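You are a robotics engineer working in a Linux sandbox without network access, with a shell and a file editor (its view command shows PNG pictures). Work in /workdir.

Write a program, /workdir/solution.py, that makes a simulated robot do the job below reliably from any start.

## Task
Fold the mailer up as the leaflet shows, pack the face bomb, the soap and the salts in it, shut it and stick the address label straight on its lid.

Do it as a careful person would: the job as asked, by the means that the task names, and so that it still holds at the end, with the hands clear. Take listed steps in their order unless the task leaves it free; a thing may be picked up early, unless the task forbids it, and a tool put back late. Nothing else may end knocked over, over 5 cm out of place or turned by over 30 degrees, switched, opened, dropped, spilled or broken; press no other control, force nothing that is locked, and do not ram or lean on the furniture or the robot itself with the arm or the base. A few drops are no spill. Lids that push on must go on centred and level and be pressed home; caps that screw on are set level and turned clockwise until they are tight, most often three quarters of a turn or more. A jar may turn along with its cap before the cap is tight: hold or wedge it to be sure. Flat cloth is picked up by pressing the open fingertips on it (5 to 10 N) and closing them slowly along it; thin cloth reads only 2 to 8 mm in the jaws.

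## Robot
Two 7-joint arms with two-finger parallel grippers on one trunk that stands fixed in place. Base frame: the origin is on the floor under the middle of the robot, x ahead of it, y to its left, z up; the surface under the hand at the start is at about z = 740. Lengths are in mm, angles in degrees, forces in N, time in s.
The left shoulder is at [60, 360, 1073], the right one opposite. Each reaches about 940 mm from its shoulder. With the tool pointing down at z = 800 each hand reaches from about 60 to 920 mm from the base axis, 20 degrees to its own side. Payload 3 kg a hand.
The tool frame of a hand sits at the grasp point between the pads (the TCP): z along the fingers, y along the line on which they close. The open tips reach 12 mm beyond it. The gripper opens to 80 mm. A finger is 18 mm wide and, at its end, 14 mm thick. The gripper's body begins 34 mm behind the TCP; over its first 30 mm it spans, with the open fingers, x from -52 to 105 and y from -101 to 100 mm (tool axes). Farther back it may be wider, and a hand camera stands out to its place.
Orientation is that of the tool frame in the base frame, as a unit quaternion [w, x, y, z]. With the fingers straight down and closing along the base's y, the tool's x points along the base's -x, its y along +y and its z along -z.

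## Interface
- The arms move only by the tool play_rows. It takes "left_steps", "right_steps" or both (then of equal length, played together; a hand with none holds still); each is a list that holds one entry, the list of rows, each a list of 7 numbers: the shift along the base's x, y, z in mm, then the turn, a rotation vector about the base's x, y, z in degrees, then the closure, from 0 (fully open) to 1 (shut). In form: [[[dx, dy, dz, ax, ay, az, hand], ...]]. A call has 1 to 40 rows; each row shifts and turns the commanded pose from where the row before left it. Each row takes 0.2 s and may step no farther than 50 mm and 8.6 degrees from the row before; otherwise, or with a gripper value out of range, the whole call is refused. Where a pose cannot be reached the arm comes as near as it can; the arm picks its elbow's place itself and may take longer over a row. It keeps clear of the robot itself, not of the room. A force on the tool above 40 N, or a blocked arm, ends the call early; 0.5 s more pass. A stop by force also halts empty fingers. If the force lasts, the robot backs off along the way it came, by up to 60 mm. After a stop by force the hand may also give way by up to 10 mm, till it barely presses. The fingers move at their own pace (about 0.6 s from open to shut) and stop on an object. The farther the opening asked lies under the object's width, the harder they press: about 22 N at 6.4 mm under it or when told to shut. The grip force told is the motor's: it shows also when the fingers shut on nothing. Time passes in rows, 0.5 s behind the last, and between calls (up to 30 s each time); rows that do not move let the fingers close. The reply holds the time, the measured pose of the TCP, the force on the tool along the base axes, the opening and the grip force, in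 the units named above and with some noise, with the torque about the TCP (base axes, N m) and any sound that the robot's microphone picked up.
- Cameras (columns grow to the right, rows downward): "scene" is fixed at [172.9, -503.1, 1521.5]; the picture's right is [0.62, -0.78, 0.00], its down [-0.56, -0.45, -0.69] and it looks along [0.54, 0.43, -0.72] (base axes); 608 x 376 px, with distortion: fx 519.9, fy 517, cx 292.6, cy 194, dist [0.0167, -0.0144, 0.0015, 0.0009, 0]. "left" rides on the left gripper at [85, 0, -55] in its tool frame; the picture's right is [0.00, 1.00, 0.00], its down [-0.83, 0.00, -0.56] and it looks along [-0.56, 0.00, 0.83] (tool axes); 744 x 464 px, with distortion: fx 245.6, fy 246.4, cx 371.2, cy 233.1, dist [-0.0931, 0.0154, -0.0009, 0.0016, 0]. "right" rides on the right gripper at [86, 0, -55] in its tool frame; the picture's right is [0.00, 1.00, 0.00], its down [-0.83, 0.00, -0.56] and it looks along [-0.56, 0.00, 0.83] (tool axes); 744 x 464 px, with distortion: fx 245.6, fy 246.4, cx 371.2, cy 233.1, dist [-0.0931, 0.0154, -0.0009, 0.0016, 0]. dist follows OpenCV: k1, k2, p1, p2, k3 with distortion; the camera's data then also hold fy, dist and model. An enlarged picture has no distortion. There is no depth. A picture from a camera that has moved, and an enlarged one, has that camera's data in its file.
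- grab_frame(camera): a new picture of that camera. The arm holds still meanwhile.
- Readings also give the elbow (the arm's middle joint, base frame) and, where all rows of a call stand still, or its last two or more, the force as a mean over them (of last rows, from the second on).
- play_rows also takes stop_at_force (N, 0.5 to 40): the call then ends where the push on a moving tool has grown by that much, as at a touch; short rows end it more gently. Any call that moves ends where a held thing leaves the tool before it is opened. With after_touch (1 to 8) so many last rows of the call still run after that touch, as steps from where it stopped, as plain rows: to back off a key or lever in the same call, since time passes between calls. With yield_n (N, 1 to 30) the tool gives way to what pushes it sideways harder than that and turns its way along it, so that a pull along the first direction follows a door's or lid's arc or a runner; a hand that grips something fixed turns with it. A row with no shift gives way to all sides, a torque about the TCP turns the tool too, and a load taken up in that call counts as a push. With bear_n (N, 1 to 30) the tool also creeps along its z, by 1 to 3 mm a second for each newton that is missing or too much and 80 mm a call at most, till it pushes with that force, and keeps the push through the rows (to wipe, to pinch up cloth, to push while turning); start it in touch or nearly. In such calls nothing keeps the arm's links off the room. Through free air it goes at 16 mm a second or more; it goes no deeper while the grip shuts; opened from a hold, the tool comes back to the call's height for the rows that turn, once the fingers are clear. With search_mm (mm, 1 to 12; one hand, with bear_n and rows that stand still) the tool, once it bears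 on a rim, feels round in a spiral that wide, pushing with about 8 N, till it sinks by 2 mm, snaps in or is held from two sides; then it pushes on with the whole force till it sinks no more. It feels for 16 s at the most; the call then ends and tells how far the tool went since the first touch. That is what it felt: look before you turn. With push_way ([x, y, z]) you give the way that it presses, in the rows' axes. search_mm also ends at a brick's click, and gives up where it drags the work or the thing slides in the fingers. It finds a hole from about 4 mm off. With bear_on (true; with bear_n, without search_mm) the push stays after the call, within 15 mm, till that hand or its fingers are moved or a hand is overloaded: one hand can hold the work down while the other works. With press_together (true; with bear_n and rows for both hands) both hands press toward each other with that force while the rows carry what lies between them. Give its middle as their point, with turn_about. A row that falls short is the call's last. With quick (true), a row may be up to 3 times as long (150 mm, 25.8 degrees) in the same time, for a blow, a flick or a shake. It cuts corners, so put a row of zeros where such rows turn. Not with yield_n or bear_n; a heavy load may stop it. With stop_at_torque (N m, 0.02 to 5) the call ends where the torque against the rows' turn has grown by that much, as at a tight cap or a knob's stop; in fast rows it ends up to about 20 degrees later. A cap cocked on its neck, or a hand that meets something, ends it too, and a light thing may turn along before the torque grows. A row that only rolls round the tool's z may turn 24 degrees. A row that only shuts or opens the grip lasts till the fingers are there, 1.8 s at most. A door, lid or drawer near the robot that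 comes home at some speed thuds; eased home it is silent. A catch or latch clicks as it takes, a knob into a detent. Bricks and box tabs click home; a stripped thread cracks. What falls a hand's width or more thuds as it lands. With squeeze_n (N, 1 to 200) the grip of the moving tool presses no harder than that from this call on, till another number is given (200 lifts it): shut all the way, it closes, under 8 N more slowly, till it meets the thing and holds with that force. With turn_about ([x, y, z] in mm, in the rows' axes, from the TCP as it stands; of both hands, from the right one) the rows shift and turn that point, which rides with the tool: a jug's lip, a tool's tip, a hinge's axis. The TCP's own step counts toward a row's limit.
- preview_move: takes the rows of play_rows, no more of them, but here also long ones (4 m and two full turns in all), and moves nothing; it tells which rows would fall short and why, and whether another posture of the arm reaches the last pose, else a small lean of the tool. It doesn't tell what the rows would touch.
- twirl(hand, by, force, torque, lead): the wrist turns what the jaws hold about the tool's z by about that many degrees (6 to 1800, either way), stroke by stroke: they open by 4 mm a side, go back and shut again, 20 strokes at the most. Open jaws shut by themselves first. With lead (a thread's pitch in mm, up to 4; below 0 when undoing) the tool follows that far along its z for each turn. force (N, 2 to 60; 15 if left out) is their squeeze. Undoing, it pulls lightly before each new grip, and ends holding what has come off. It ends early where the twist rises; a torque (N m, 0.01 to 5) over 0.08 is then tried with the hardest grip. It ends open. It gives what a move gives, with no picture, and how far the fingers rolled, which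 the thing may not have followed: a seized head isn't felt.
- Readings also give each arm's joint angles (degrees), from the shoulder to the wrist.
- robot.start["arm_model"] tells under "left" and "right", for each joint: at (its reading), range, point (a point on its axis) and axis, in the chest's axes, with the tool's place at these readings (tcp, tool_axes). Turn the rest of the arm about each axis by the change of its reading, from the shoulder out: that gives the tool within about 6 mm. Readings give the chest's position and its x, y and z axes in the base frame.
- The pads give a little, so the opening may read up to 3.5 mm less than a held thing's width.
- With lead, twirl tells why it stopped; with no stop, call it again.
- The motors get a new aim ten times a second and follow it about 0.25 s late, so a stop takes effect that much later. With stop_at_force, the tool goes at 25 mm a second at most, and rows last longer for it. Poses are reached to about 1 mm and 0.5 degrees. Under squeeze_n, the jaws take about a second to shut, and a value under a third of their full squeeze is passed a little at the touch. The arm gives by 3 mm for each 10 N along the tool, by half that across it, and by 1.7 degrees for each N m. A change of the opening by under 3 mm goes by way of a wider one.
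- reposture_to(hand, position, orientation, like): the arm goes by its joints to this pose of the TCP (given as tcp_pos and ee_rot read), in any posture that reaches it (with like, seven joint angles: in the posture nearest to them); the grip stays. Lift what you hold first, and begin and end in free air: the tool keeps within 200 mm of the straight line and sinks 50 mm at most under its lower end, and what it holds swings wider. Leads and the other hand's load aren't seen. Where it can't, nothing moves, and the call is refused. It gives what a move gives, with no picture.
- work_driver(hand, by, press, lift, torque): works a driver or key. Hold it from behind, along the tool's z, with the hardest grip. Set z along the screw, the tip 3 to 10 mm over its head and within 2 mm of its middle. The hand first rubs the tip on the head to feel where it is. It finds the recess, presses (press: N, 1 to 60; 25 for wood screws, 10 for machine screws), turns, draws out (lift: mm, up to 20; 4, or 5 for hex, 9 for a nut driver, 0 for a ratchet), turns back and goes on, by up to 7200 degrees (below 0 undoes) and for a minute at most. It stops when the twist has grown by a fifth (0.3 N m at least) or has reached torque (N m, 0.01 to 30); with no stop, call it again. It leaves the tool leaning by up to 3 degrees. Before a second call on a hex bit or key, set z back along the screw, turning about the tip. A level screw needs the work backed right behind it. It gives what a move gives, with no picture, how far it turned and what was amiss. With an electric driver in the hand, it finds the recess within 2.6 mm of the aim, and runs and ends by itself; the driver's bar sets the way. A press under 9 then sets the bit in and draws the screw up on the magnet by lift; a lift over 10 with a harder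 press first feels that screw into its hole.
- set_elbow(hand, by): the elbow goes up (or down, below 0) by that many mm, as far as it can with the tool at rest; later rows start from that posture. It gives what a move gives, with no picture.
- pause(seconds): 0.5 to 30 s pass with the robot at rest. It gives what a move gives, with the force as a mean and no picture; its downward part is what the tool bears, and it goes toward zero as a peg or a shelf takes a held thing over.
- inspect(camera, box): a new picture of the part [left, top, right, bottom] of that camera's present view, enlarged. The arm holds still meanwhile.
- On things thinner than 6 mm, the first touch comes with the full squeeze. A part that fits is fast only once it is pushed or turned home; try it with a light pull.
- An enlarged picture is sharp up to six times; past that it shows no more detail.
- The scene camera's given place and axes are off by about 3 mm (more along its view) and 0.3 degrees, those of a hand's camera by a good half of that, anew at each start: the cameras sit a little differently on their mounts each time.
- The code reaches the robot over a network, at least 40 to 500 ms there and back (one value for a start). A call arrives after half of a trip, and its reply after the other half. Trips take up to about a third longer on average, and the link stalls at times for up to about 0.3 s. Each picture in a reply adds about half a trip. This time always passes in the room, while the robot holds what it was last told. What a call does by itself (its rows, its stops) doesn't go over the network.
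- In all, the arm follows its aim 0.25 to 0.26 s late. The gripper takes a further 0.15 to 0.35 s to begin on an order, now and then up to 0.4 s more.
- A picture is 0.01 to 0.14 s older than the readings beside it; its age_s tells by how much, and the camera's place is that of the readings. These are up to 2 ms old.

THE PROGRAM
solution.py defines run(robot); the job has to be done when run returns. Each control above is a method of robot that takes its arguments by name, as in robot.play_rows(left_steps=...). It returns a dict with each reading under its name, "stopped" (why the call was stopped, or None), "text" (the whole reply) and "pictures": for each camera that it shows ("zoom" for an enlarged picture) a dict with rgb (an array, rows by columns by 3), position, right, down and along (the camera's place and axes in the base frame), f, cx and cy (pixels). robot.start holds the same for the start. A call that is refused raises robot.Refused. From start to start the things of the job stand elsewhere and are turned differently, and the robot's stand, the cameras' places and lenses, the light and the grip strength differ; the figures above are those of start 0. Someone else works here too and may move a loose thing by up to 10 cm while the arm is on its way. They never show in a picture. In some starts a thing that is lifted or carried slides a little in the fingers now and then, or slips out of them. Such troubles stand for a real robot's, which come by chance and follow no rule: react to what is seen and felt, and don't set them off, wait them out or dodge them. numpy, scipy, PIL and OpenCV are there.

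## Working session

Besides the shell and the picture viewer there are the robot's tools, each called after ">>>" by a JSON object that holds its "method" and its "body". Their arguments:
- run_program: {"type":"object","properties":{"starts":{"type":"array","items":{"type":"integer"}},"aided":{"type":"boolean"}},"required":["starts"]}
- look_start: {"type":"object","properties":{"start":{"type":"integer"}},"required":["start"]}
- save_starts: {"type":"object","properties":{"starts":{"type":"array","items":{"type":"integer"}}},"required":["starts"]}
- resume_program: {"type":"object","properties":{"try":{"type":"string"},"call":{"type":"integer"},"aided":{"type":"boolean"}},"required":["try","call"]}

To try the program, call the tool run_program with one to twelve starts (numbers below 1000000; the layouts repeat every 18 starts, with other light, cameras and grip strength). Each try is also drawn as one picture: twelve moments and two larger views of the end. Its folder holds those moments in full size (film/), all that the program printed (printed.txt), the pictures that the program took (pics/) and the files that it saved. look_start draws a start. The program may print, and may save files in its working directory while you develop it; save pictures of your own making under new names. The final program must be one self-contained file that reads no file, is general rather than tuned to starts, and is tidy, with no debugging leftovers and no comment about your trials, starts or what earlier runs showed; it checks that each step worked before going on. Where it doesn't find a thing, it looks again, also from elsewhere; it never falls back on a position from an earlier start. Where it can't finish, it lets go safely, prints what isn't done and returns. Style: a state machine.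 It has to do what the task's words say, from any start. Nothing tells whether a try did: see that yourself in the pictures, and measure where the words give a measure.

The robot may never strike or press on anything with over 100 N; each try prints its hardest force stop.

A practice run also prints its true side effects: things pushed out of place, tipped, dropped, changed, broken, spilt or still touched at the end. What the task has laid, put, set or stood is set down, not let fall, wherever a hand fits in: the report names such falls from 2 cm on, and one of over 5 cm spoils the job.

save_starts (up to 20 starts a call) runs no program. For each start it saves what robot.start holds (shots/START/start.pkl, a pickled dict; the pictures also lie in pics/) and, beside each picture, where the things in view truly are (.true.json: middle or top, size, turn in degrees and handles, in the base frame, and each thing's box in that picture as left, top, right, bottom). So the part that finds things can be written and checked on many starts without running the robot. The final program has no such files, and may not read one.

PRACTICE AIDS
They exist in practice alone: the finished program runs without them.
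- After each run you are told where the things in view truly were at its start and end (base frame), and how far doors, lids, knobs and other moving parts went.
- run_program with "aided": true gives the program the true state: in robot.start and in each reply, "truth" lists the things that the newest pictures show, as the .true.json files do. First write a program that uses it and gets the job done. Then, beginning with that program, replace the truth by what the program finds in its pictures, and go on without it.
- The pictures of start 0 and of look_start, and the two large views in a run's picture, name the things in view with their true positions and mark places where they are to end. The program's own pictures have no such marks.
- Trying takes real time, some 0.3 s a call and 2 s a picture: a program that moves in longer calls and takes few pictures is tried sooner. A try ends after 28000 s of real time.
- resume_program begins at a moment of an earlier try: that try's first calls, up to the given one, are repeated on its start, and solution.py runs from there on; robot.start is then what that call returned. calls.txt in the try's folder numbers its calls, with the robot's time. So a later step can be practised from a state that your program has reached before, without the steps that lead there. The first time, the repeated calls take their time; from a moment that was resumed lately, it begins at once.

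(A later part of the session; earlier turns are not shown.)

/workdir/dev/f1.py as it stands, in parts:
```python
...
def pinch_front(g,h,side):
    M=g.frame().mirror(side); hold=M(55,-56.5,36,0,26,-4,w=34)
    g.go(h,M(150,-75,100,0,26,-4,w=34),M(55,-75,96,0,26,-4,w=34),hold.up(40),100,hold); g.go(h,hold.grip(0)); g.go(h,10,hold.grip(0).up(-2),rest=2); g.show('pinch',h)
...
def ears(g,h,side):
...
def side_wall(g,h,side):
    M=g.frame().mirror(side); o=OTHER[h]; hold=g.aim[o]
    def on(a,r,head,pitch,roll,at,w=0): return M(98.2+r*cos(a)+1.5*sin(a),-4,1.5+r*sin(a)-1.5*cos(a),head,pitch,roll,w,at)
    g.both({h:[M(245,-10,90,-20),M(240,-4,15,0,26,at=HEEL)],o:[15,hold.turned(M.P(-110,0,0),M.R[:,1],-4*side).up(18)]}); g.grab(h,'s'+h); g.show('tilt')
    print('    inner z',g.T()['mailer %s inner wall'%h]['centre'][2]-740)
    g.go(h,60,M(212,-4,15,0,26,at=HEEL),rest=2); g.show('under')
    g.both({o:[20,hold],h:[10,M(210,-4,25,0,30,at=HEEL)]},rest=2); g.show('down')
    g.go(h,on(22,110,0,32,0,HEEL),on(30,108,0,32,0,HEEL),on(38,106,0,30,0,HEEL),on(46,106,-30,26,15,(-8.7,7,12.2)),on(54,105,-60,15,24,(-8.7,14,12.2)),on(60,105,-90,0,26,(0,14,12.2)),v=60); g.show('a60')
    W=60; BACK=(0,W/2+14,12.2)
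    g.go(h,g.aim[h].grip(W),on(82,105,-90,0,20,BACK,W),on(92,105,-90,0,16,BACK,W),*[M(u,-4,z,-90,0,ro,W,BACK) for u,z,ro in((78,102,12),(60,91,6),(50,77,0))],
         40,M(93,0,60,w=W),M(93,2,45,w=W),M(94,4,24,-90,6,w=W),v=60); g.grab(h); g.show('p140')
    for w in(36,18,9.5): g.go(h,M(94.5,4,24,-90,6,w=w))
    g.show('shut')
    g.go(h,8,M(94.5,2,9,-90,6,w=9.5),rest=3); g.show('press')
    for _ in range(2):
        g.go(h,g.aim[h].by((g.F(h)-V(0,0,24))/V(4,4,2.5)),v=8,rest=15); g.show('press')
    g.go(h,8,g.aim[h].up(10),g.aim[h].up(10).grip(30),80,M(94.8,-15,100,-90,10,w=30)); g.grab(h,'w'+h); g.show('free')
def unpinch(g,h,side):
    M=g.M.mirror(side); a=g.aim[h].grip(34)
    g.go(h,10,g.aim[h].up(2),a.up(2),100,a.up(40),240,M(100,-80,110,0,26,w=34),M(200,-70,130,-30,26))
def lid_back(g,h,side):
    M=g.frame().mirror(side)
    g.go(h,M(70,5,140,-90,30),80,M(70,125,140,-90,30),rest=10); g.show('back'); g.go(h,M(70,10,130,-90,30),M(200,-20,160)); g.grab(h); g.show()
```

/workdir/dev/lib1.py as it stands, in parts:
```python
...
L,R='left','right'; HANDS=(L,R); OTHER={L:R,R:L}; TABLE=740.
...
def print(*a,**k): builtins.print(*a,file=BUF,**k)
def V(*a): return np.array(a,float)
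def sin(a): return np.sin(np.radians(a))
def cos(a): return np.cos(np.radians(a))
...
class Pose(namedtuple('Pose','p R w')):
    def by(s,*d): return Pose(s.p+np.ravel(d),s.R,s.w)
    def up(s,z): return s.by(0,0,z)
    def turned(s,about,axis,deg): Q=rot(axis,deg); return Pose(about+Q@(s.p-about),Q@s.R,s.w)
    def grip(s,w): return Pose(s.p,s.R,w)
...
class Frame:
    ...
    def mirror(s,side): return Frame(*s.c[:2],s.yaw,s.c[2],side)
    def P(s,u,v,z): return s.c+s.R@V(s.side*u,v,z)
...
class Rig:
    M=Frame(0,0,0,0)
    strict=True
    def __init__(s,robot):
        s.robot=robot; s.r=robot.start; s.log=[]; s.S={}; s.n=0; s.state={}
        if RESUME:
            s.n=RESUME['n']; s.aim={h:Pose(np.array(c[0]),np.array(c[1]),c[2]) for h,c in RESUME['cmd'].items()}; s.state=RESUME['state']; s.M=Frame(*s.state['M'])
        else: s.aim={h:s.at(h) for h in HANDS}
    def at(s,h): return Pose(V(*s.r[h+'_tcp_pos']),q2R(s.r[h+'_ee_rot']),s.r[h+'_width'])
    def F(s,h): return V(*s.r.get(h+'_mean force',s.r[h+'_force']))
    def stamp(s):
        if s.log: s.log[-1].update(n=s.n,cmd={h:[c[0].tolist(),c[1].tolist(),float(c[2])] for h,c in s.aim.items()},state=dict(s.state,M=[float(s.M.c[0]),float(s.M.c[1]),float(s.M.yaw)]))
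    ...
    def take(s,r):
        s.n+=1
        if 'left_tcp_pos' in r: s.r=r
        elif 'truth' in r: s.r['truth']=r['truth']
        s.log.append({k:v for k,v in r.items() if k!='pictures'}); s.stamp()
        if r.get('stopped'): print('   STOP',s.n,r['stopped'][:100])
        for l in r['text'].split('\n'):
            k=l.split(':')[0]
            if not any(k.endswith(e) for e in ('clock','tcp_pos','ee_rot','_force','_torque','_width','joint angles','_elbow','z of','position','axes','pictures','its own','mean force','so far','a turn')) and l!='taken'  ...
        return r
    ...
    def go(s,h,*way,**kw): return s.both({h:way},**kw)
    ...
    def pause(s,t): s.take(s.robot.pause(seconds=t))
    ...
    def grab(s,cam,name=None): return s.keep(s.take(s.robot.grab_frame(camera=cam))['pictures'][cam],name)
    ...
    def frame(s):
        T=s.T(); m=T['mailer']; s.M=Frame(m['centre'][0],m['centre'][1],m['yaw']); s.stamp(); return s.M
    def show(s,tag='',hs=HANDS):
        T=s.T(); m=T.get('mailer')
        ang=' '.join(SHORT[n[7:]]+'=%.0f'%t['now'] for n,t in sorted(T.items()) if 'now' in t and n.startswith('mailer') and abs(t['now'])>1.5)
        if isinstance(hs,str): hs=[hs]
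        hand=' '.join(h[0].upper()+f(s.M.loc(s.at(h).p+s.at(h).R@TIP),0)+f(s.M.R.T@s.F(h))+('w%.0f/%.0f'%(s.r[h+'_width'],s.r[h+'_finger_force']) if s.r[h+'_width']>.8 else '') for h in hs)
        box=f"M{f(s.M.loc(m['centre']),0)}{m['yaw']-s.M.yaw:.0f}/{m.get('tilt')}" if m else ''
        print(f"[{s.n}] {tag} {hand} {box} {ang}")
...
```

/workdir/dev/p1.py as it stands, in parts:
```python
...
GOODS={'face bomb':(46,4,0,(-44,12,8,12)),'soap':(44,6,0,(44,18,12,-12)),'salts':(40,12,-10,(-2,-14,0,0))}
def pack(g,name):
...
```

```bash
cd /workdir/dev
python3 - <<'E'
s=open('f1.py').read()
a=s.index("    for w in(36,18,9.5)"); b=s.index("def unpinch")
s=s[:a]+'''    for w in(36,18): g.go(h,M(94.5,4,24,-90,6,w=w))
    g.clicks=0
    g.go(h,M(94.5,4,24,-90,6),squeeze_n=6); g.show('shut',h)
    g.go(h,8,M(94.5,2,10,-90,6),rest=3); g.show('press',h)
    for _ in range(8):
        home=g.clicks
        g.go(h,g.aim[h].by((g.F(h)-V(0,0,26))/V(4,4,2.5)),v=8,rest=20); g.show('press',h)
        if home: break
    g.go(h,g.aim[h].grip(30),12,g.aim[h].up(12).grip(30),80,M(94.8,-15,100,-90,10,w=30),squeeze_n=200); g.grab(h,'w'+h); g.show('free',h)
'''+s[b:]
s=s.replace("M.R[:,1],-4*side).up(18)]","M.R[:,1],-5*side).turned(M.P(0,-54,0),M.R[:,0],5).up(14)]")
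open('f1.py','w').write(s)
s=open('lib1.py').read()
s=s.replace("        s.n+=1\n        if 'left_tcp_pos' in r","        s.n+=1; s.clicks+=sum(l.count('click') for l in r['text'].split('\\n') if l.startswith('heard'))\n        if 'left_tcp_pos' in r").replace("    strict=True\n","    strict=True; clicks=0; seen={}\n")
s=s.replace("""and abs(t['now'])>1.5)""","""and abs(t['now']-s.seen.get(n,0))>1.5 and not s.seen.update({n:t['now']}))""")
s=s.replace("print('   STOP',s.n,r['stopped'][:100])","print('   STOP',s.n,r['stopped'][11:80])")
open('lib1.py','w').write(s)
E
cat > l1.py <<'E'
def flap(g):
    pinch_front(g,R,1); M=g.frame(); W=68
    def on(v,z,pitch=25,w=W,u=-25): return M(u,v+W/2,z,180,pitch,w=w)
    g.go(L,M(-120,-20,270,-135,20,w=W),on(130,270),on(130,200)); g.grab(L,'f0'); g.show()
    g.go(L,on(44,200),v=60); g.show('f0')
    g.go(L,on(22,194),on(8,178),on(3,158),v=50); g.grab(L,'f1'); g.show('f100')
    a=g.aim[R].grip(40); g.go(R,a.up(2),100,M(100,-62,70,0,35,-4,w=40),240,M(200,-70,110,-20,30,w=40)); g.show('gone')
    g.go(L,on(20,152,10,u=-15),on(20,124,0,u=-10),v=40); g.show('f140',L)
    for w in(40,20,10): g.go(L,on(20,124,0,w,-10)); g.show('',L)
    g.pause(8); g.go(L,on(20,124,0,80,-10),60,on(20,200,0,80,-10)); g.grab(L,'f2'); g.show('free',L)
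    g.go(L,M(-200,20,220,180,30,w=70))
def pinch_side(g,h,side):
    M=g.frame().mirror(side); hold=M(95,-32,38,-90,20,w=44)
    g.go(h,M(170,-50,110,-70,20,w=44),hold.up(50),100,hold,hold.grip(0),10,hold.grip(0).up(-2),rest=2); g.show('pinch',h)
def leave_side(g,h,side):
    a=g.aim[h].grip(44); g.go(h,a,100,a.up(40),240,g.M.mirror(side)(200,-60,130,-70,20,w=44))
def wing(g,h,side,shut):
    M=g.frame().mirror(side); W=70
    def on(u,v,w=W): return M(u,v+W/2,121,0,78,w=w)
    g.go(h,M(210,60,170,0,50,w=W),on(170,100),100,on(122,100)); g.grab(h,'g0'+h); g.show('',h)
    g.go(h,on(122,50),on(113,26),v=60); g.show('',h)
    g.go(h,on(100,14),on(86,10),v=60); g.show('',h)
    g.go(h,on(55,16),v=60); g.grab(h,'g1'+h); g.show('',h)
    for w in(40,shut): g.go(h,on(55,16,w)); g.show('',h)
    g.pause(8); g.go(h,on(55,16,80),80,on(160,16,80)); g.grab(h,'g2'+h); g.show('free',h)
    g.go(h,M(210,0,170,0,40,w=44))
def shut(g,h,side):
    M=g.frame().mirror(side)
    def on(a,t=85,pitch=0): return M(10,55-t*cos(a)+1.5*sin(a),59.5+t*sin(a)+1.5*cos(a),-90,pitch,at=TOE)
    g.go(h,M(150,0,240),M(10,130,240),on(130,85,-25)); g.grab(h); g.show()
    for a,p in((90,-25),(70,-15),(55,-8),(40,0),(30,0),(22,0),(12,0),(4,0),(0,0)):
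        g.go(h,on(a,85,p),v=50,rest=2); g.show('l%d'%a,h)
        if g.F(h)[2]>12: break
    g.grab(h,'c0'); g.go(h,10,g.aim[h].up(-3),rest=10); g.show('',h)
    g.go(h,30,on(20),on(50),100,M(10,50,220)); g.grab(h,'c1'); g.show('free',h)
E
cat > m.py <<'E'
def main(g):
    side_wall(g,R,1); unpinch(g,L,-1); g.show(); pinch_front(g,R,1); ears(g,L,-1); side_wall(g,L,-1); lid_back(g,L,-1); unpinch(g,R,1)
    g.go(R,g.M(280,-60,200))
    for n in GOODS: pack(g,n)
    print('LID'); flap(g); pinch_side(g,R,1); wing(g,L,-1,20); leave_side(g,R,1); pinch_side(g,L,-1); wing(g,R,1,16); leave_side(g,L,-1); shut(g,R,1)
E
./mk lib1.py f1.py p1.py l1.py m.py @35:68
```

```text
035_start17 68 206.2
```

>>> {"method": "resume_program", "body": {"try": "035_start17", "call": 68, "aided": true}}

```text
start 17: the program ran to its end; ended at 569 s after 138 calls; force stops 6, the hardest at 77 N; side effects: order label feed is still touched; order box left inner is still touched; picture: runs/039_start17/film.png
truly, at the start (base frame, mm): mailer middle [548.0, -18.0, 741.0], turned -97.0 degrees; face bomb middle [472.0, 265.0, 756.0], turned -139.0 degrees; mailer inside top [552.0, -18.0, 743.0], turned -97.0 degrees; soap middle [556.0, 278.0, 754.0], turned -81.0 degrees; salts middle [640.0, 292.0, 755.0], turned -81.0 degrees; address label middle [600.0, -459.0, 815.0], turned -70.0 degrees; mailer right wall top middle [530.0, -177.0, 741.0], turned to 0.0 degrees (shut 90.0, open 0.0); mailer right inner wall middle [526.0, -208.0, 741.0], turned to 0.0 degrees (shut 90.0, open 0.0); mailer right outer wall middle [533.0, -144.0, 741.0], turned to -0.0 degrees (shut 90.0, open 0.0); mailer right front ear middle [453.0, -126.0, 741.0], turned to -0.0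 degrees (shut 90.0, open 0.0); mailer right back ear middle [616.0, -145.0, 741.0], turned to 0.0 degrees (shut 90.0, open 0.0); mailer right lid wing middle [700.0, -144.0, 741.0], turned to 0.0 degrees (shut 90.0, open 0.0); mailer front wall middle [466.0, -8.0, 741.0], turned to 0.0 degrees (shut 90.0, open 0.0); mailer back wall middle [631.0, -27.0, 741.0], turned to -0.0 degrees (shut 90.0, open 0.0); order pan middle [556.0, 278.0, 745.0], turned -81.0 degrees; mailer lid middle [712.0, -37.0, 741.0], turned to -0.0 degrees (shut 90.0, open 0.0)
truly, at the end (base frame, mm): mailer middle [597.0, -116.0, 742.0], turned -104.0 degrees; face bomb middle [619.0, -45.0, 755.0], turned -158.0 degrees; mailer inside top [601.0, -117.0, 743.0], turned -104.0 degrees; soap middle [585.0, -131.0, 753.0], turned -122.0 degrees; salts middle [589.0, -88.0, 754.0], turned -102.0 degrees; address label middle [600.0, -459.0, 815.0], turned -70.0 degrees; mailer left inner wall middle [636.0, 42.0, 771.0], turned to 87.2 degrees (shut 90.0, open 0.0); mailer left front ear middle [584.0, -1.0, 773.0], turned to 55.9 degrees (shut 90.0, open 0.0); mailer left wall top middle [636.0, 39.0, 742.0], turned to 4.7 degrees (shut 90.0, open 0.0); mailer left outer wall middle [628.0, 8.0, 741.0], turned to -0.1 degrees (shut 90.0, open 0.0); mailer right lid wing middle [620.0, -233.0, 848.0], turned to -1.3 degrees (shut 90.0, open 0.0); mailer left back ear middle [660.0, -25.0, 774.0], turned to 69.4 degrees (shut 90.0, open 0.0); mailer left lid wing middle [656.0, -26.0, 842.0], turned to 47.6 degrees (shut 90.0, open 0.0); mailer right inner wall middle [566.0, -243.0, 797.0], turned to 63.3 degrees (shut 90.0, open 0.0); mailer right back ear middle [611.0, -217.0, 774.0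], turned to 89.4 degrees (shut 90.0, open 0.0); mailer right wall top middle [562.0, -261.0, 774.0], turned to 42.6 degrees (shut 90.0, open 0.0)
truly, parts that move: mailer right wall top turns from 90 (shut) to 0 (open) degrees: 0 at the start, 0 to 72.7 on the way, 42.6 at the end; mailer right inner wall turns from 90 (shut) to 0 (open) degrees: 0 at the start, 0 to 112.4 on the way, 63.3 at the end; mailer right outer wall turns from 90 (shut) to 0 (open) degrees: -0 at the start, -0 to 89.6 on the way, 29.7 at the end; mailer right front ear turns from 90 (shut) to 0 (open) degrees: -0 at the start, -0 to 91.9 on the way, 90.7 at the end; mailer right back ear turns from 90 (shut) to 0 (open) degrees: 0 at the start, 0 to 90.6 on the way, 89.4 at the end; mailer right lid wing turns from 90 (shut) to 0 (open) degrees: 0 at the start, -1.4 to 0 on the way, -1.3 at the end; mailer front wall turns from 90 (shut) to 0 (open) degrees: 0 at the start, 0 to 92.2 on the way, 77.4 at the end; mailer back wall turns from 90 (shut) to 0 (open) degrees: -0 at the start, -0 to 82.1 on the way, 69.1 at the end
```

```bash
cd /workdir; N=200 ./last 3 0.55 f0 f1 f2 g0left g1left g2left g2right c0 c1 | sed 's/L(-5[^ ]* //; s/R(5[3-7],-5[^ ]* //' | grep -v -e '] grip' -e '] up' -e above -e '] down' -e held\ L
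```

```text
/workdir/runs/039_start17
[70] tilt R(247,-7,12)(-0.3,0.1,-0.5) M(1,0,18)-1/7 B=81 F=76 feL=-11 oL=2 lid=11 beR=90 feR=92
    inner z 36.0
[71] under R(219,-7,12)(-0.7,-0.0,0.5) M(1,0,18)-1/7 
[73] a60 R(164,-6,86)(1.5,-0.2,-0.6) M(-1,3,2)0/0 B=78 oR=50 tR=14
[75] p140 R(93,2,25)(-0.6,-0.7,1.6)w61/0 M(-0,2,1)0/0 iR=79 oR=88 tR=65
[78] shut R(94,2,26)(-2.0,0.0,1.4)w15/6 M(1,1,1)-1/0 B=79 feR=89 iR=112 oR=90 tR=58
[79] press R(94,2,19)(2.6,-2.8,19.3)w15/5 M(1,1,1)-1/0 iR=111 tR=62
[80] press R(94,2,18)(1.7,-0.2,22.9)w15/6 M(1,1,1)-1/0 B=81 iR=104 tR=69
[81] press R(94,2,18)(2.2,-0.8,25.2)w15/6 M(1,1,1)-1/0 iR=100 tR=72
[82] press R(93,2,18)(0.2,0.6,25.0)w15/6 M(1,1,1)0/0 
[83] press R(94,2,18)(-1.4,2.8,24.3)w15/6 M(1,1,1)0/0 
[84] press R(93,2,18)(0.3,-1.4,27.7)w15/5 M(1,1,1)0/0 
[85] press R(93,2,18)(0.1,-1.0,25.5)w15/6 M(1,1,1)0/0 
[86] press R(93,2,18)(-1.3,0.1,26.9)w15/5 M(1,1,1)0/0 
[87] press R(93,2,18)(0.5,-1.0,25.6)w15/6 M(1,1,1)0/0 
[89] free R(95,-16,100)(-0.7,-1.1,0.7)w30/0 M(1,1,2)-1/0 beR=88 iR=64 oR=51 tR=43
[90]  L(-199,-71,132)(0.0,-0.2,-0.2) R(95,-15,100)(0.2,0.1,-0.4)w30/0 M(1,1,1)0/0 
[93] pinch M(1,-1,2)-2/0 iR=69 oR=45 tR=46
[97] free L(-133,-31,83)(-0.1,-0.8,-0.3) M(0,0,2)0/0 B=65 beL=85 wgL=68
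[101] free L(-134,-24,86)(-0.7,-0.8,-0.7) M(-0,1,2)0/0 feL=89
[102] stood L(-96,14,48)(0.4,-2.0,2.7) M(1,2,1)0/0 wgL=45
[105]  L(-149,-25,102)(0.1,-1.0,-0.6) M(-0,1,2)0/0 wgL=54
[107] tilt L(-247,-4,12)(0.4,0.5,0.3) R(59,-60,52)(-0.5,0.7,0.6)w3/41 M(0,-2,17)1/10 F=73 iR=66 tR=44
    inner z 34.0
[108] under L(-219,-3,13)(-1.0,-0.0,2.0) R(59,-60,52)(0.2,0.0,-0.0)w3/42 M(0,-3,17)1/10 
[110] a60 L(-164,-4,87)(-1.3,-1.0,-0.3) M(1,0,2)0/1 oL=54
   STOP 111 row 18 (left hand): the force on the tool passed its limit at 46 N (t
[111] jolt L(-86,7,50)(1.6,1.2,3.2)w60/0 M(1,0,2)0/0 beL=88 iL=92 wgL=69 oL=88 tL=23
[115] p140 L(-90,6,40)(4.2,-3.2,34.7)w61/3 M(0,0,1)0/0 iL=105
[118] shut L(-88,6,34)(11.5,-1.5,24.4)w34/6 M(-4,-0,1)1/0 iL=109 tL=31
[119] press L(-86,5,22)(14.4,1.7,27.1)w37/8 M(-4,-0,1)1/0 B=61 beL=90 oL=90 tL=36
[120] press L(-85,5,21)(9.7,0.5,26.0)w41/8 M(-4,-0,1)1/0 
[121] press L(-85,5,21)(5.4,-0.3,25.8)w41/7 M(-4,-0,1)1/0 
[122] press L(-84,5,21)(3.9,0.7,25.6)w41/6 M(-4,-0,1)1/0 iL=107
[123] press L(-84,5,21)(2.3,-1.7,26.4)w41/6 M(-3,-0,1)1/0 B=62
[124] press L(-84,5,21)(2.6,-1.5,26.3)w40/5 M(-3,-0,1)1/0 
[125] press L(-83,5,21)(1.0,-0.8,26.4)w41/6 M(-3,-0,1)1/0 
[126] press L(-83,5,21)(0.7,-0.2,26.2)w41/6 M(-3,-0,1)1/0 
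[127] press L(-83,5,21)(2.0,2.0,25.6)w41/6 M(-2,-0,1)1/0 
[129] free L(-97,-16,99)(-0.4,-0.1,0.3)w29/0 M(-2,2,8)0/4 beL=85 iL=69 wgL=60 oL=53 tL=27
[130] back L(-73,123,138)(0.4,-0.1,0.0) R(58,-56,35)(-1.1,0.4,3.9)w3/41 M(-1,-0,7)1/3 wgL=49 lid=8
[132]  L(-201,-22,160)(0.2,0.0,0.7) R(58,-56,35)(1.2,-0.2,4.9)w3/41 M(0,0,7)0/3 iL=66 wgL=54
   STOP 140 row 6 (left hand): the force on the tool changed by as much as was as
[141] open L(-46,12,13)(0.0,0.4,1.7)w52/0 M(2,0,1)0/0 
[143]  L(-20,-50,169)(0.3,0.0,-0.8)w80/0 R(277,-60,199)(-0.4,0.3,0.0) M(2,0,1)0/0 iL=66 tL=27
     face bomb (-49,11,15) 0
     soap (-279,-15,14) 0
     salts (-295,69,15) 0
   STOP 149 row 6 (left hand): the force on the tool changed by as much as was as
[150] open L(43,18,13)(0.0,0.2,0.6)w49/0 M(-1,-0,1)0/0 
[152]  L(-20,-52,168)(0.7,-1.2,-0.3)w80/0 R(275,-61,199)(0.4,0.3,-0.1) M(-1,-0,1)0/0 iR=64
     face bomb (-48,11,15) 0
     soap (44,19,13) 0
     salts (-294,69,15) 0
   STOP 158 row 5 (left hand): the force on the tool changed by as much as was as
[159] open L(-2,-15,20)(0.1,0.4,0.5)w47/0 M(-0,1,1)0/0 
[161]  L(-20,-52,168)(-0.1,0.2,-0.6)w80/0 R(276,-60,199)(0.0,-0.1,-0.8) M(-0,1,1)0/0 iL=66 iR=64
     face bomb (-48,10,15) 0
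     soap (44,18,13) 0
     salts (-2,-7,14) 0
LID
   STOP 162 row 15 (right hand): the force on the tool passed its limit at 40 N (
[162] jolt L(-25,-51,167)(-0.3,-0.7,1.7)w80/0 R(58,-70,88)(1.7,-0.6,-1.1)w34/0 M(0,0,1)0/0 oR=40
[167] pinch M(2,1,2)-1/0 B=64
[169]  L(-28,166,204)(0.5,3.5,7.8)w68/0 M(0,0,1)0/0 B=57 lid=18 flap=2
[170] f0 L(-28,79,202)(-2.2,-0.4,7.4)w68/0 M(0,0,1)0/0 B=58 wgL=42 lid=46 flap=9
[172] f100 L(-28,39,163)(-2.1,0.8,10.7)w68/0 M(0,0,1)0/0 wgL=36 lid=49 flap=62
[173] gone L(-27,37,159)(1.0,-1.4,2.0)w68/0 R(199,-70,110)(0.4,0.2,-0.2)w40/0 M(1,9,1)-2/0 B=63 beL=71 wgL=30 lid=51 feR=85 iR=51 tR=34 flap=60
[174] f140 L(-12,54,125)(1.1,-1.6,4.2)w68/1 M(18,54,1)-7/0 B=68 iL=76 wgL=20 lid=64 iR=57 tR=37
[175]  L(-12,55,125)(-0.3,-1.3,3.0)w40/1 M(19,63,1)-8/0 iL=78 tL=31 lid=67 iR=61 flap=53
[176]  L(-11,55,125)(-0.4,-0.9,2.8)w21/2 M(20,66,1)-8/0 B=71 iL=80 wgL=18 oL=43 lid=68 flap=42
[177]  L(-12,55,124)(-0.2,-0.7,3.0)w9/0 M(21,68,1)-8/0 flap=39
[180] free L(-12,54,199)(-0.4,0.4,-0.6)w80/0 M(21,68,1)-7/0 iL=82 wgL=26 lid=39 iR=64 tR=43 flap=32
[182] pinch R(95,-31,39)(1.1,-0.9,5.0)w3/42 M(-1,-2,1)2/0 B=78 beR=90 feR=89 iR=92 oR=16 tR=62
[184]  L(-123,135,120)(1.0,0.6,0.0)w70/0 M(0,0,1)-1/0 beL=79 iL=80
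[185]  L(-115,62,121)(-1.6,1.0,0.5)w70/0 M(-2,-4,2)2/0 beL=81 iL=83 wgL=44 oL=48 tL=34 feR=87 oR=14
[186]  L(-97,49,128)(-12.9,6.9,12.7)w69/0 M(1,-7,6)3/5 F=92 beL=102 wgL=70 oL=56 lid=33 iR=96 tR=60
[188]  M(2,4,1)-3/0 F=87 beL=86 iL=81 lid=30 feR=91 oR=18
[189]  M(2,4,1)-3/0 wgL=68 lid=33
[190]  M(2,4,2)-3/0 iL=82
[193] free L(-162,51,121)(0.5,-0.7,0.6)w80/0 M(2,4,1)-3/0 B=69 iL=74 wgL=48 oL=50 tL=30
[196] pinch L(-100,-31,44)(-4.5,1.0,16.0)w7/41 M(39,-3,2)1/0 F=78 beL=69 feL=31 iL=114 oL=-0 tL=2 iR=63 oR=30 tR=43
   STOP 197 row 13 (right hand): the force on the tool passed its limit at 54 N (
[197] jolt L(-141,-26,49)(-2.7,-2.3,13.3)w3/40 R(184,110,141)(-0.8,-1.6,-1.9)w70/0 M(20,-2,2)0/0 feL=54 iL=92 tL=0
   STOP 198 row 8 (left hand): the force on the tool passed its limit at 42 N (th
[198] jolt L(-137,-26,50)(-0.1,-1.3,6.0)w2/40 R(185,108,143)(1.0,0.3,0.7)w70/0 M(24,-2,2)-1/0 feL=56 iL=84 tL=9
   STOP 203 row 3 (right hand): the force on the tool passed its limit at 77 N (t
[203] jolt L(-136,-25,49)(-1.0,-2.9,5.8)w2/39 R(183,110,142)(0.4,-0.0,-0.2)w70/0 M(26,-1,1)-1/0 iL=86 tL=6
   STOP 206 row 3 (right hand): the force on the tool passed its limit at 40 N (t
[206] ABORT L(-135,-24,49)(-1.1,-0.7,5.9)w2/39 R(187,104,144)(-0.4,-0.9,2.3)w70/0 M(27,-1,1)-1/0 ls: cannot access 'g2right.png': No such file or directory
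ls: cannot access 'c0.png': No such file or directory
ls: cannot access 'c1.png': No such file or directory
```

```bash
cd /workdir; ls; ls dev; cat dev/lib1.py
```

```text
dev
last
mont.py
pics
runs
shots
solution.py
start0
arm.py
e1.py
e2.py
e3.py
e4.py
e5.py
e6.py
f1.py
geo.py
jl.py
l1.py
lib0.py
lib1.py
m.py
mk
ortho.py
ov.py
p1.py
t.py
tch.py
import numpy as np, json, pickle, cv2, io, builtins, re
from collections import namedtuple
from PIL import Image
from scipy.spatial.transform import Rotation as Rot
np.set_printoptions(precision=1,suppress=True,linewidth=170)
L,R='left','right'; HANDS=(L,R); OTHER={L:R,R:L}; TABLE=740.
BUF=io.StringIO()
def print(*a,**k): builtins.print(*a,file=BUF,**k)
def V(*a): return np.array(a,float)
def sin(a): return np.sin(np.radians(a))
def cos(a): return np.cos(np.radians(a))
def rot(ax,deg):
    a={'x':(1,0,0),'y':(0,1,0),'z':(0,0,1)}[ax] if isinstance(ax,str) else ax
    a=np.array(a,float); return Rot.from_rotvec(a/np.linalg.norm(a)*np.radians(deg)).as_matrix()
def q2R(q): return Rot.from_quat([q[1],q[2],q[3],q[0]]).as_matrix()
def R2q(R):
    q=Rot.from_matrix(R).as_quat(); return [float(q[3]),float(q[0]),float(q[1]),float(q[2])]
class Pose(namedtuple('Pose','p R w')):
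    def by(s,*d): return Pose(s.p+np.ravel(d),s.R,s.w)
    def up(s,z): return s.by(0,0,z)
    def turned(s,about,axis,deg): Q=rot(axis,deg); return Pose(about+Q@(s.p-about),Q@s.R,s.w)
    def grip(s,w): return Pose(s.p,s.R,w)
TIP=(0,0,12.2); TOE=(8.7,0,12.2); HEEL=(-8.7,0,12.2)
class Frame:
    def __init__(s,x,y,yaw,z=TABLE,side=1):
        s.c=V(x,y,z); s.yaw=yaw; s.R=rot('z',yaw); s.side=side
    def mirror(s,side): return Frame(*s.c[:2],s.yaw,s.c[2],side)
    def P(s,u,v,z): return s.c+s.R@V(s.side*u,v,z)
    def __call__(s,u,v,z,head=-90,pitch=0,roll=0,w=0,at=TIP):
        if s.side<0: head,roll,at=180-head,-roll,V(1,-1,1)*at
        R=s.R@rot('z',head)@rot('y',pitch)@rot('x',-roll)@np.diag([1.,-1,-1])
        return Pose(s.P(u,v,z)-R@V(*at),R,w)
    def loc(s,p): return s.R.T@(np.array(p)-s.c)
class Abort(Exception): pass
RESUME=None
def f(a,d=1): return '('+','.join('%.*f'%(d,x) for x in a)+')'
SHORT={'front wall':'F','back wall':'B','lid':'lid','tuck flap':'flap'}
for k,n in(('left','L'),('right','R')):
    for a,b in(('front ear','fe'),('back ear','be'),('lid wing','wg'),('outer wall','o'),('wall top','t'),('inner wall','i')): SHORT[k+' '+a]=b+n
class Rig:
    M=Frame(0,0,0,0)
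    strict=True; clicks=0; seen={}
    def __init__(s,robot):
        s.robot=robot; s.r=robot.start; s.log=[]; s.S={}; s.n=0; s.state={}
        if RESUME:
            s.n=RESUME['n']; s.aim={h:Pose(np.array(c[0]),np.array(c[1]),c[2]) for h,c in RESUME['cmd'].items()}; s.state=RESUME['state']; s.M=Frame(*s.state['M'])
        else: s.aim={h:s.at(h) for h in HANDS}
    def at(s,h): return Pose(V(*s.r[h+'_tcp_pos']),q2R(s.r[h+'_ee_rot']),s.r[h+'_width'])
    def F(s,h): return V(*s.r.get(h+'_mean force',s.r[h+'_force']))
    def stamp(s):
        if s.log: s.log[-1].update(n=s.n,cmd={h:[c[0].tolist(),c[1].tolist(),float(c[2])] for h,c in s.aim.items()},state=dict(s.state,M=[float(s.M.c[0]),float(s.M.c[1]),float(s.M.yaw)]))
    def sync(s,h): s.aim[h]=s.at(h).grip(s.aim[h].w); s.stamp()
    def take(s,r):
        s.n+=1; s.clicks+=sum(l.count('click') for l in r['text'].split('\n') if l.startswith('heard'))
        if 'left_tcp_pos' in r: s.r=r
        elif 'truth' in r: s.r['truth']=r['truth']
        s.log.append({k:v for k,v in r.items() if k!='pictures'}); s.stamp()
        if r.get('stopped'): print('   STOP',s.n,r['stopped'][11:80])
        for l in r['text'].split('\n'):
            k=l.split(':')[0]
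            if not any(k.endswith(e) for e in ('clock','tcp_pos','ee_rot','_force','_torque','_width','joint angles','_elbow','z of','position','axes','pictures','its own','mean force','so far','a turn')) and l!='taken' and not l.startswith('stopped'): print('   >',s.n,l[:200])
        return r
    def rows(s,h,way,v,w):
        a=s.aim[h]; out=[]
        for b in way:
            if not isinstance(b,Pose): v=b; continue
            rv=Rot.from_matrix(b.R@a.R.T).as_rotvec()
            n=max(1,int(np.ceil(max(np.linalg.norm(b.p-a.p)/(v*.2),np.degrees(np.linalg.norm(rv))/(w*.2)))))
            out+=[Pose(a.p+(b.p-a.p)*t,Rot.from_rotvec(rv*t).as_matrix()@a.R,b.w) for t in np.arange(1,n+1)/n]; a=b
        return out
    def play(s,aims,**kw):
        step=lambda a,b:[*map(float,b.p-a.p),*map(float,np.degrees(Rot.from_matrix(b.R@a.R.T).as_rotvec())),float(np.clip(1-b.w/80,0,1))]
        steps={h+'_steps':[[step(a,b) for a,b in zip([s.aim[h]]+way,way)]] for h,way in aims.items()}
        s.aim.update({h:way[-1] for h,way in aims.items()})
        return s.take(s.robot.play_rows(**steps,**kw))
    def go(s,h,*way,**kw): return s.both({h:way},**kw)
    def both(s,ways,v=240,w=42,rest=0,jolts=2,**kw):
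        rows={h:s.rows(h,way,v,w) for h,way in ways.items()}
        n=max(map(len,rows.values()))+rest
        for h in rows: rows[h]+=rows[h][-1:]*(n-len(rows[h]))
        i=0
        while i<n:
            r=s.play({h:rows[h][i:i+40] for h in rows},**kw)
            if r['stopped']:
                still={h:[s.aim[h]] for h in HANDS if h not in rows}
                for h in HANDS: s.sync(h)
                if 'stop_at_force' in kw: return False
                found=re.search(r'row (\d+)',r['stopped']); jolts-=1
                if not found or jolts<0: raise Abort()
                i=max(0,i+int(found[1])-3); s.show('jolt')
                if still: s.both(still,v=12,rest=1,jolts=jolts)
                s.both({h:[rows[h][i]] for h in rows},v=30,jolts=jolts); continue
            short=[h for h in rows if h+' hand out of reach' in r['text']]
            if short:
                for h in short: s.sync(h)
                if s.strict: raise Abort()
                return False
            i+=40
        return True
    def check(s,ways):
        rows={}; n=max(map(len,ways.values()))
        for h,way in ways.items():
            a=s.aim[h]; rows[h]=[]
            for b in list(way)+[way[-1]]*(n-len(way)):
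                rows[h].append([*map(float,b.p-a.p),*map(float,np.degrees(Rot.from_matrix(b.R@a.R.T).as_rotvec())),float(np.clip(1-b.w/80,0,1))]); a=b
        s.n+=1
        return s.robot.preview_move(**{h+'_steps':[r] for h,r in rows.items()})['text']
    def press(s,h,pose,force,brace=(0,0,0)):
        s.go(h,pose.up(4),10,pose.up(-5),rest=2)
        for k in (0,1,1,1):
            E=s.F(h)-V(0,0,force)-k*V(*brace)
            if k and np.abs(E).max()<1.5: break
            s.go(h,s.aim[h].by(E/V(4,4,2.5)),v=8,rest=2)
    def ease(s,h,*way):
        a=s.aim[h].by(s.F(h)/V(4,4,2.6)); s.go(h,12,a,a.up(4),240,*way)
    def pause(s,t): s.take(s.robot.pause(seconds=t))
    def keep(s,p,name):
        if name: s.S[name]=dict(p,read=s.log[-1],last={k:v for k,v in s.r.items() if k!='pictures'}); Image.fromarray(p['rgb']).save(name+'.png')
        return p
    def grab(s,cam,name=None): return s.keep(s.take(s.robot.grab_frame(camera=cam))['pictures'][cam],name)
    def zoom(s,cam,box,name=None): return s.keep(s.take(s.robot.inspect(camera=cam,box=[int(b) for b in box]))['pictures']['zoom'],name)
    def T(s): return {t['name']:t for t in s.r.get('truth',[])}
    def ang(s,n): return s.T().get('mailer '+n,{}).get('now',np.nan)
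    def frame(s):
        T=s.T(); m=T['mailer']; s.M=Frame(m['centre'][0],m['centre'][1],m['yaw']); s.stamp(); return s.M
    def show(s,tag='',hs=HANDS):
        T=s.T(); m=T.get('mailer')
        ang=' '.join(SHORT[n[7:]]+'=%.0f'%t['now'] for n,t in sorted(T.items()) if 'now' in t and n.startswith('mailer') and abs(t['now']-s.seen.get(n,0))>1.5 and not s.seen.update({n:t['now']}))
        if isinstance(hs,str): hs=[hs]
        hand=' '.join(h[0].upper()+f(s.M.loc(s.at(h).p+s.at(h).R@TIP),0)+f(s.M.R.T@s.F(h))+('w%.0f/%.0f'%(s.r[h+'_width'],s.r[h+'_finger_force']) if s.r[h+'_width']>.8 else '') for h in hs)
        box=f"M{f(s.M.loc(m['centre']),0)}{m['yaw']-s.M.yaw:.0f}/{m.get('tilt')}" if m else ''
        print(f"[{s.n}] {tag} {hand} {box} {ang}")
def run(robot):
    g=Rig(robot)
    try: main(g)
    except Abort: g.show('ABORT')
    finally:
        pickle.dump({'log':g.log,'S':g.S},open('S.pkl','wb')); open('out.txt','w').write(BUF.getvalue())
```

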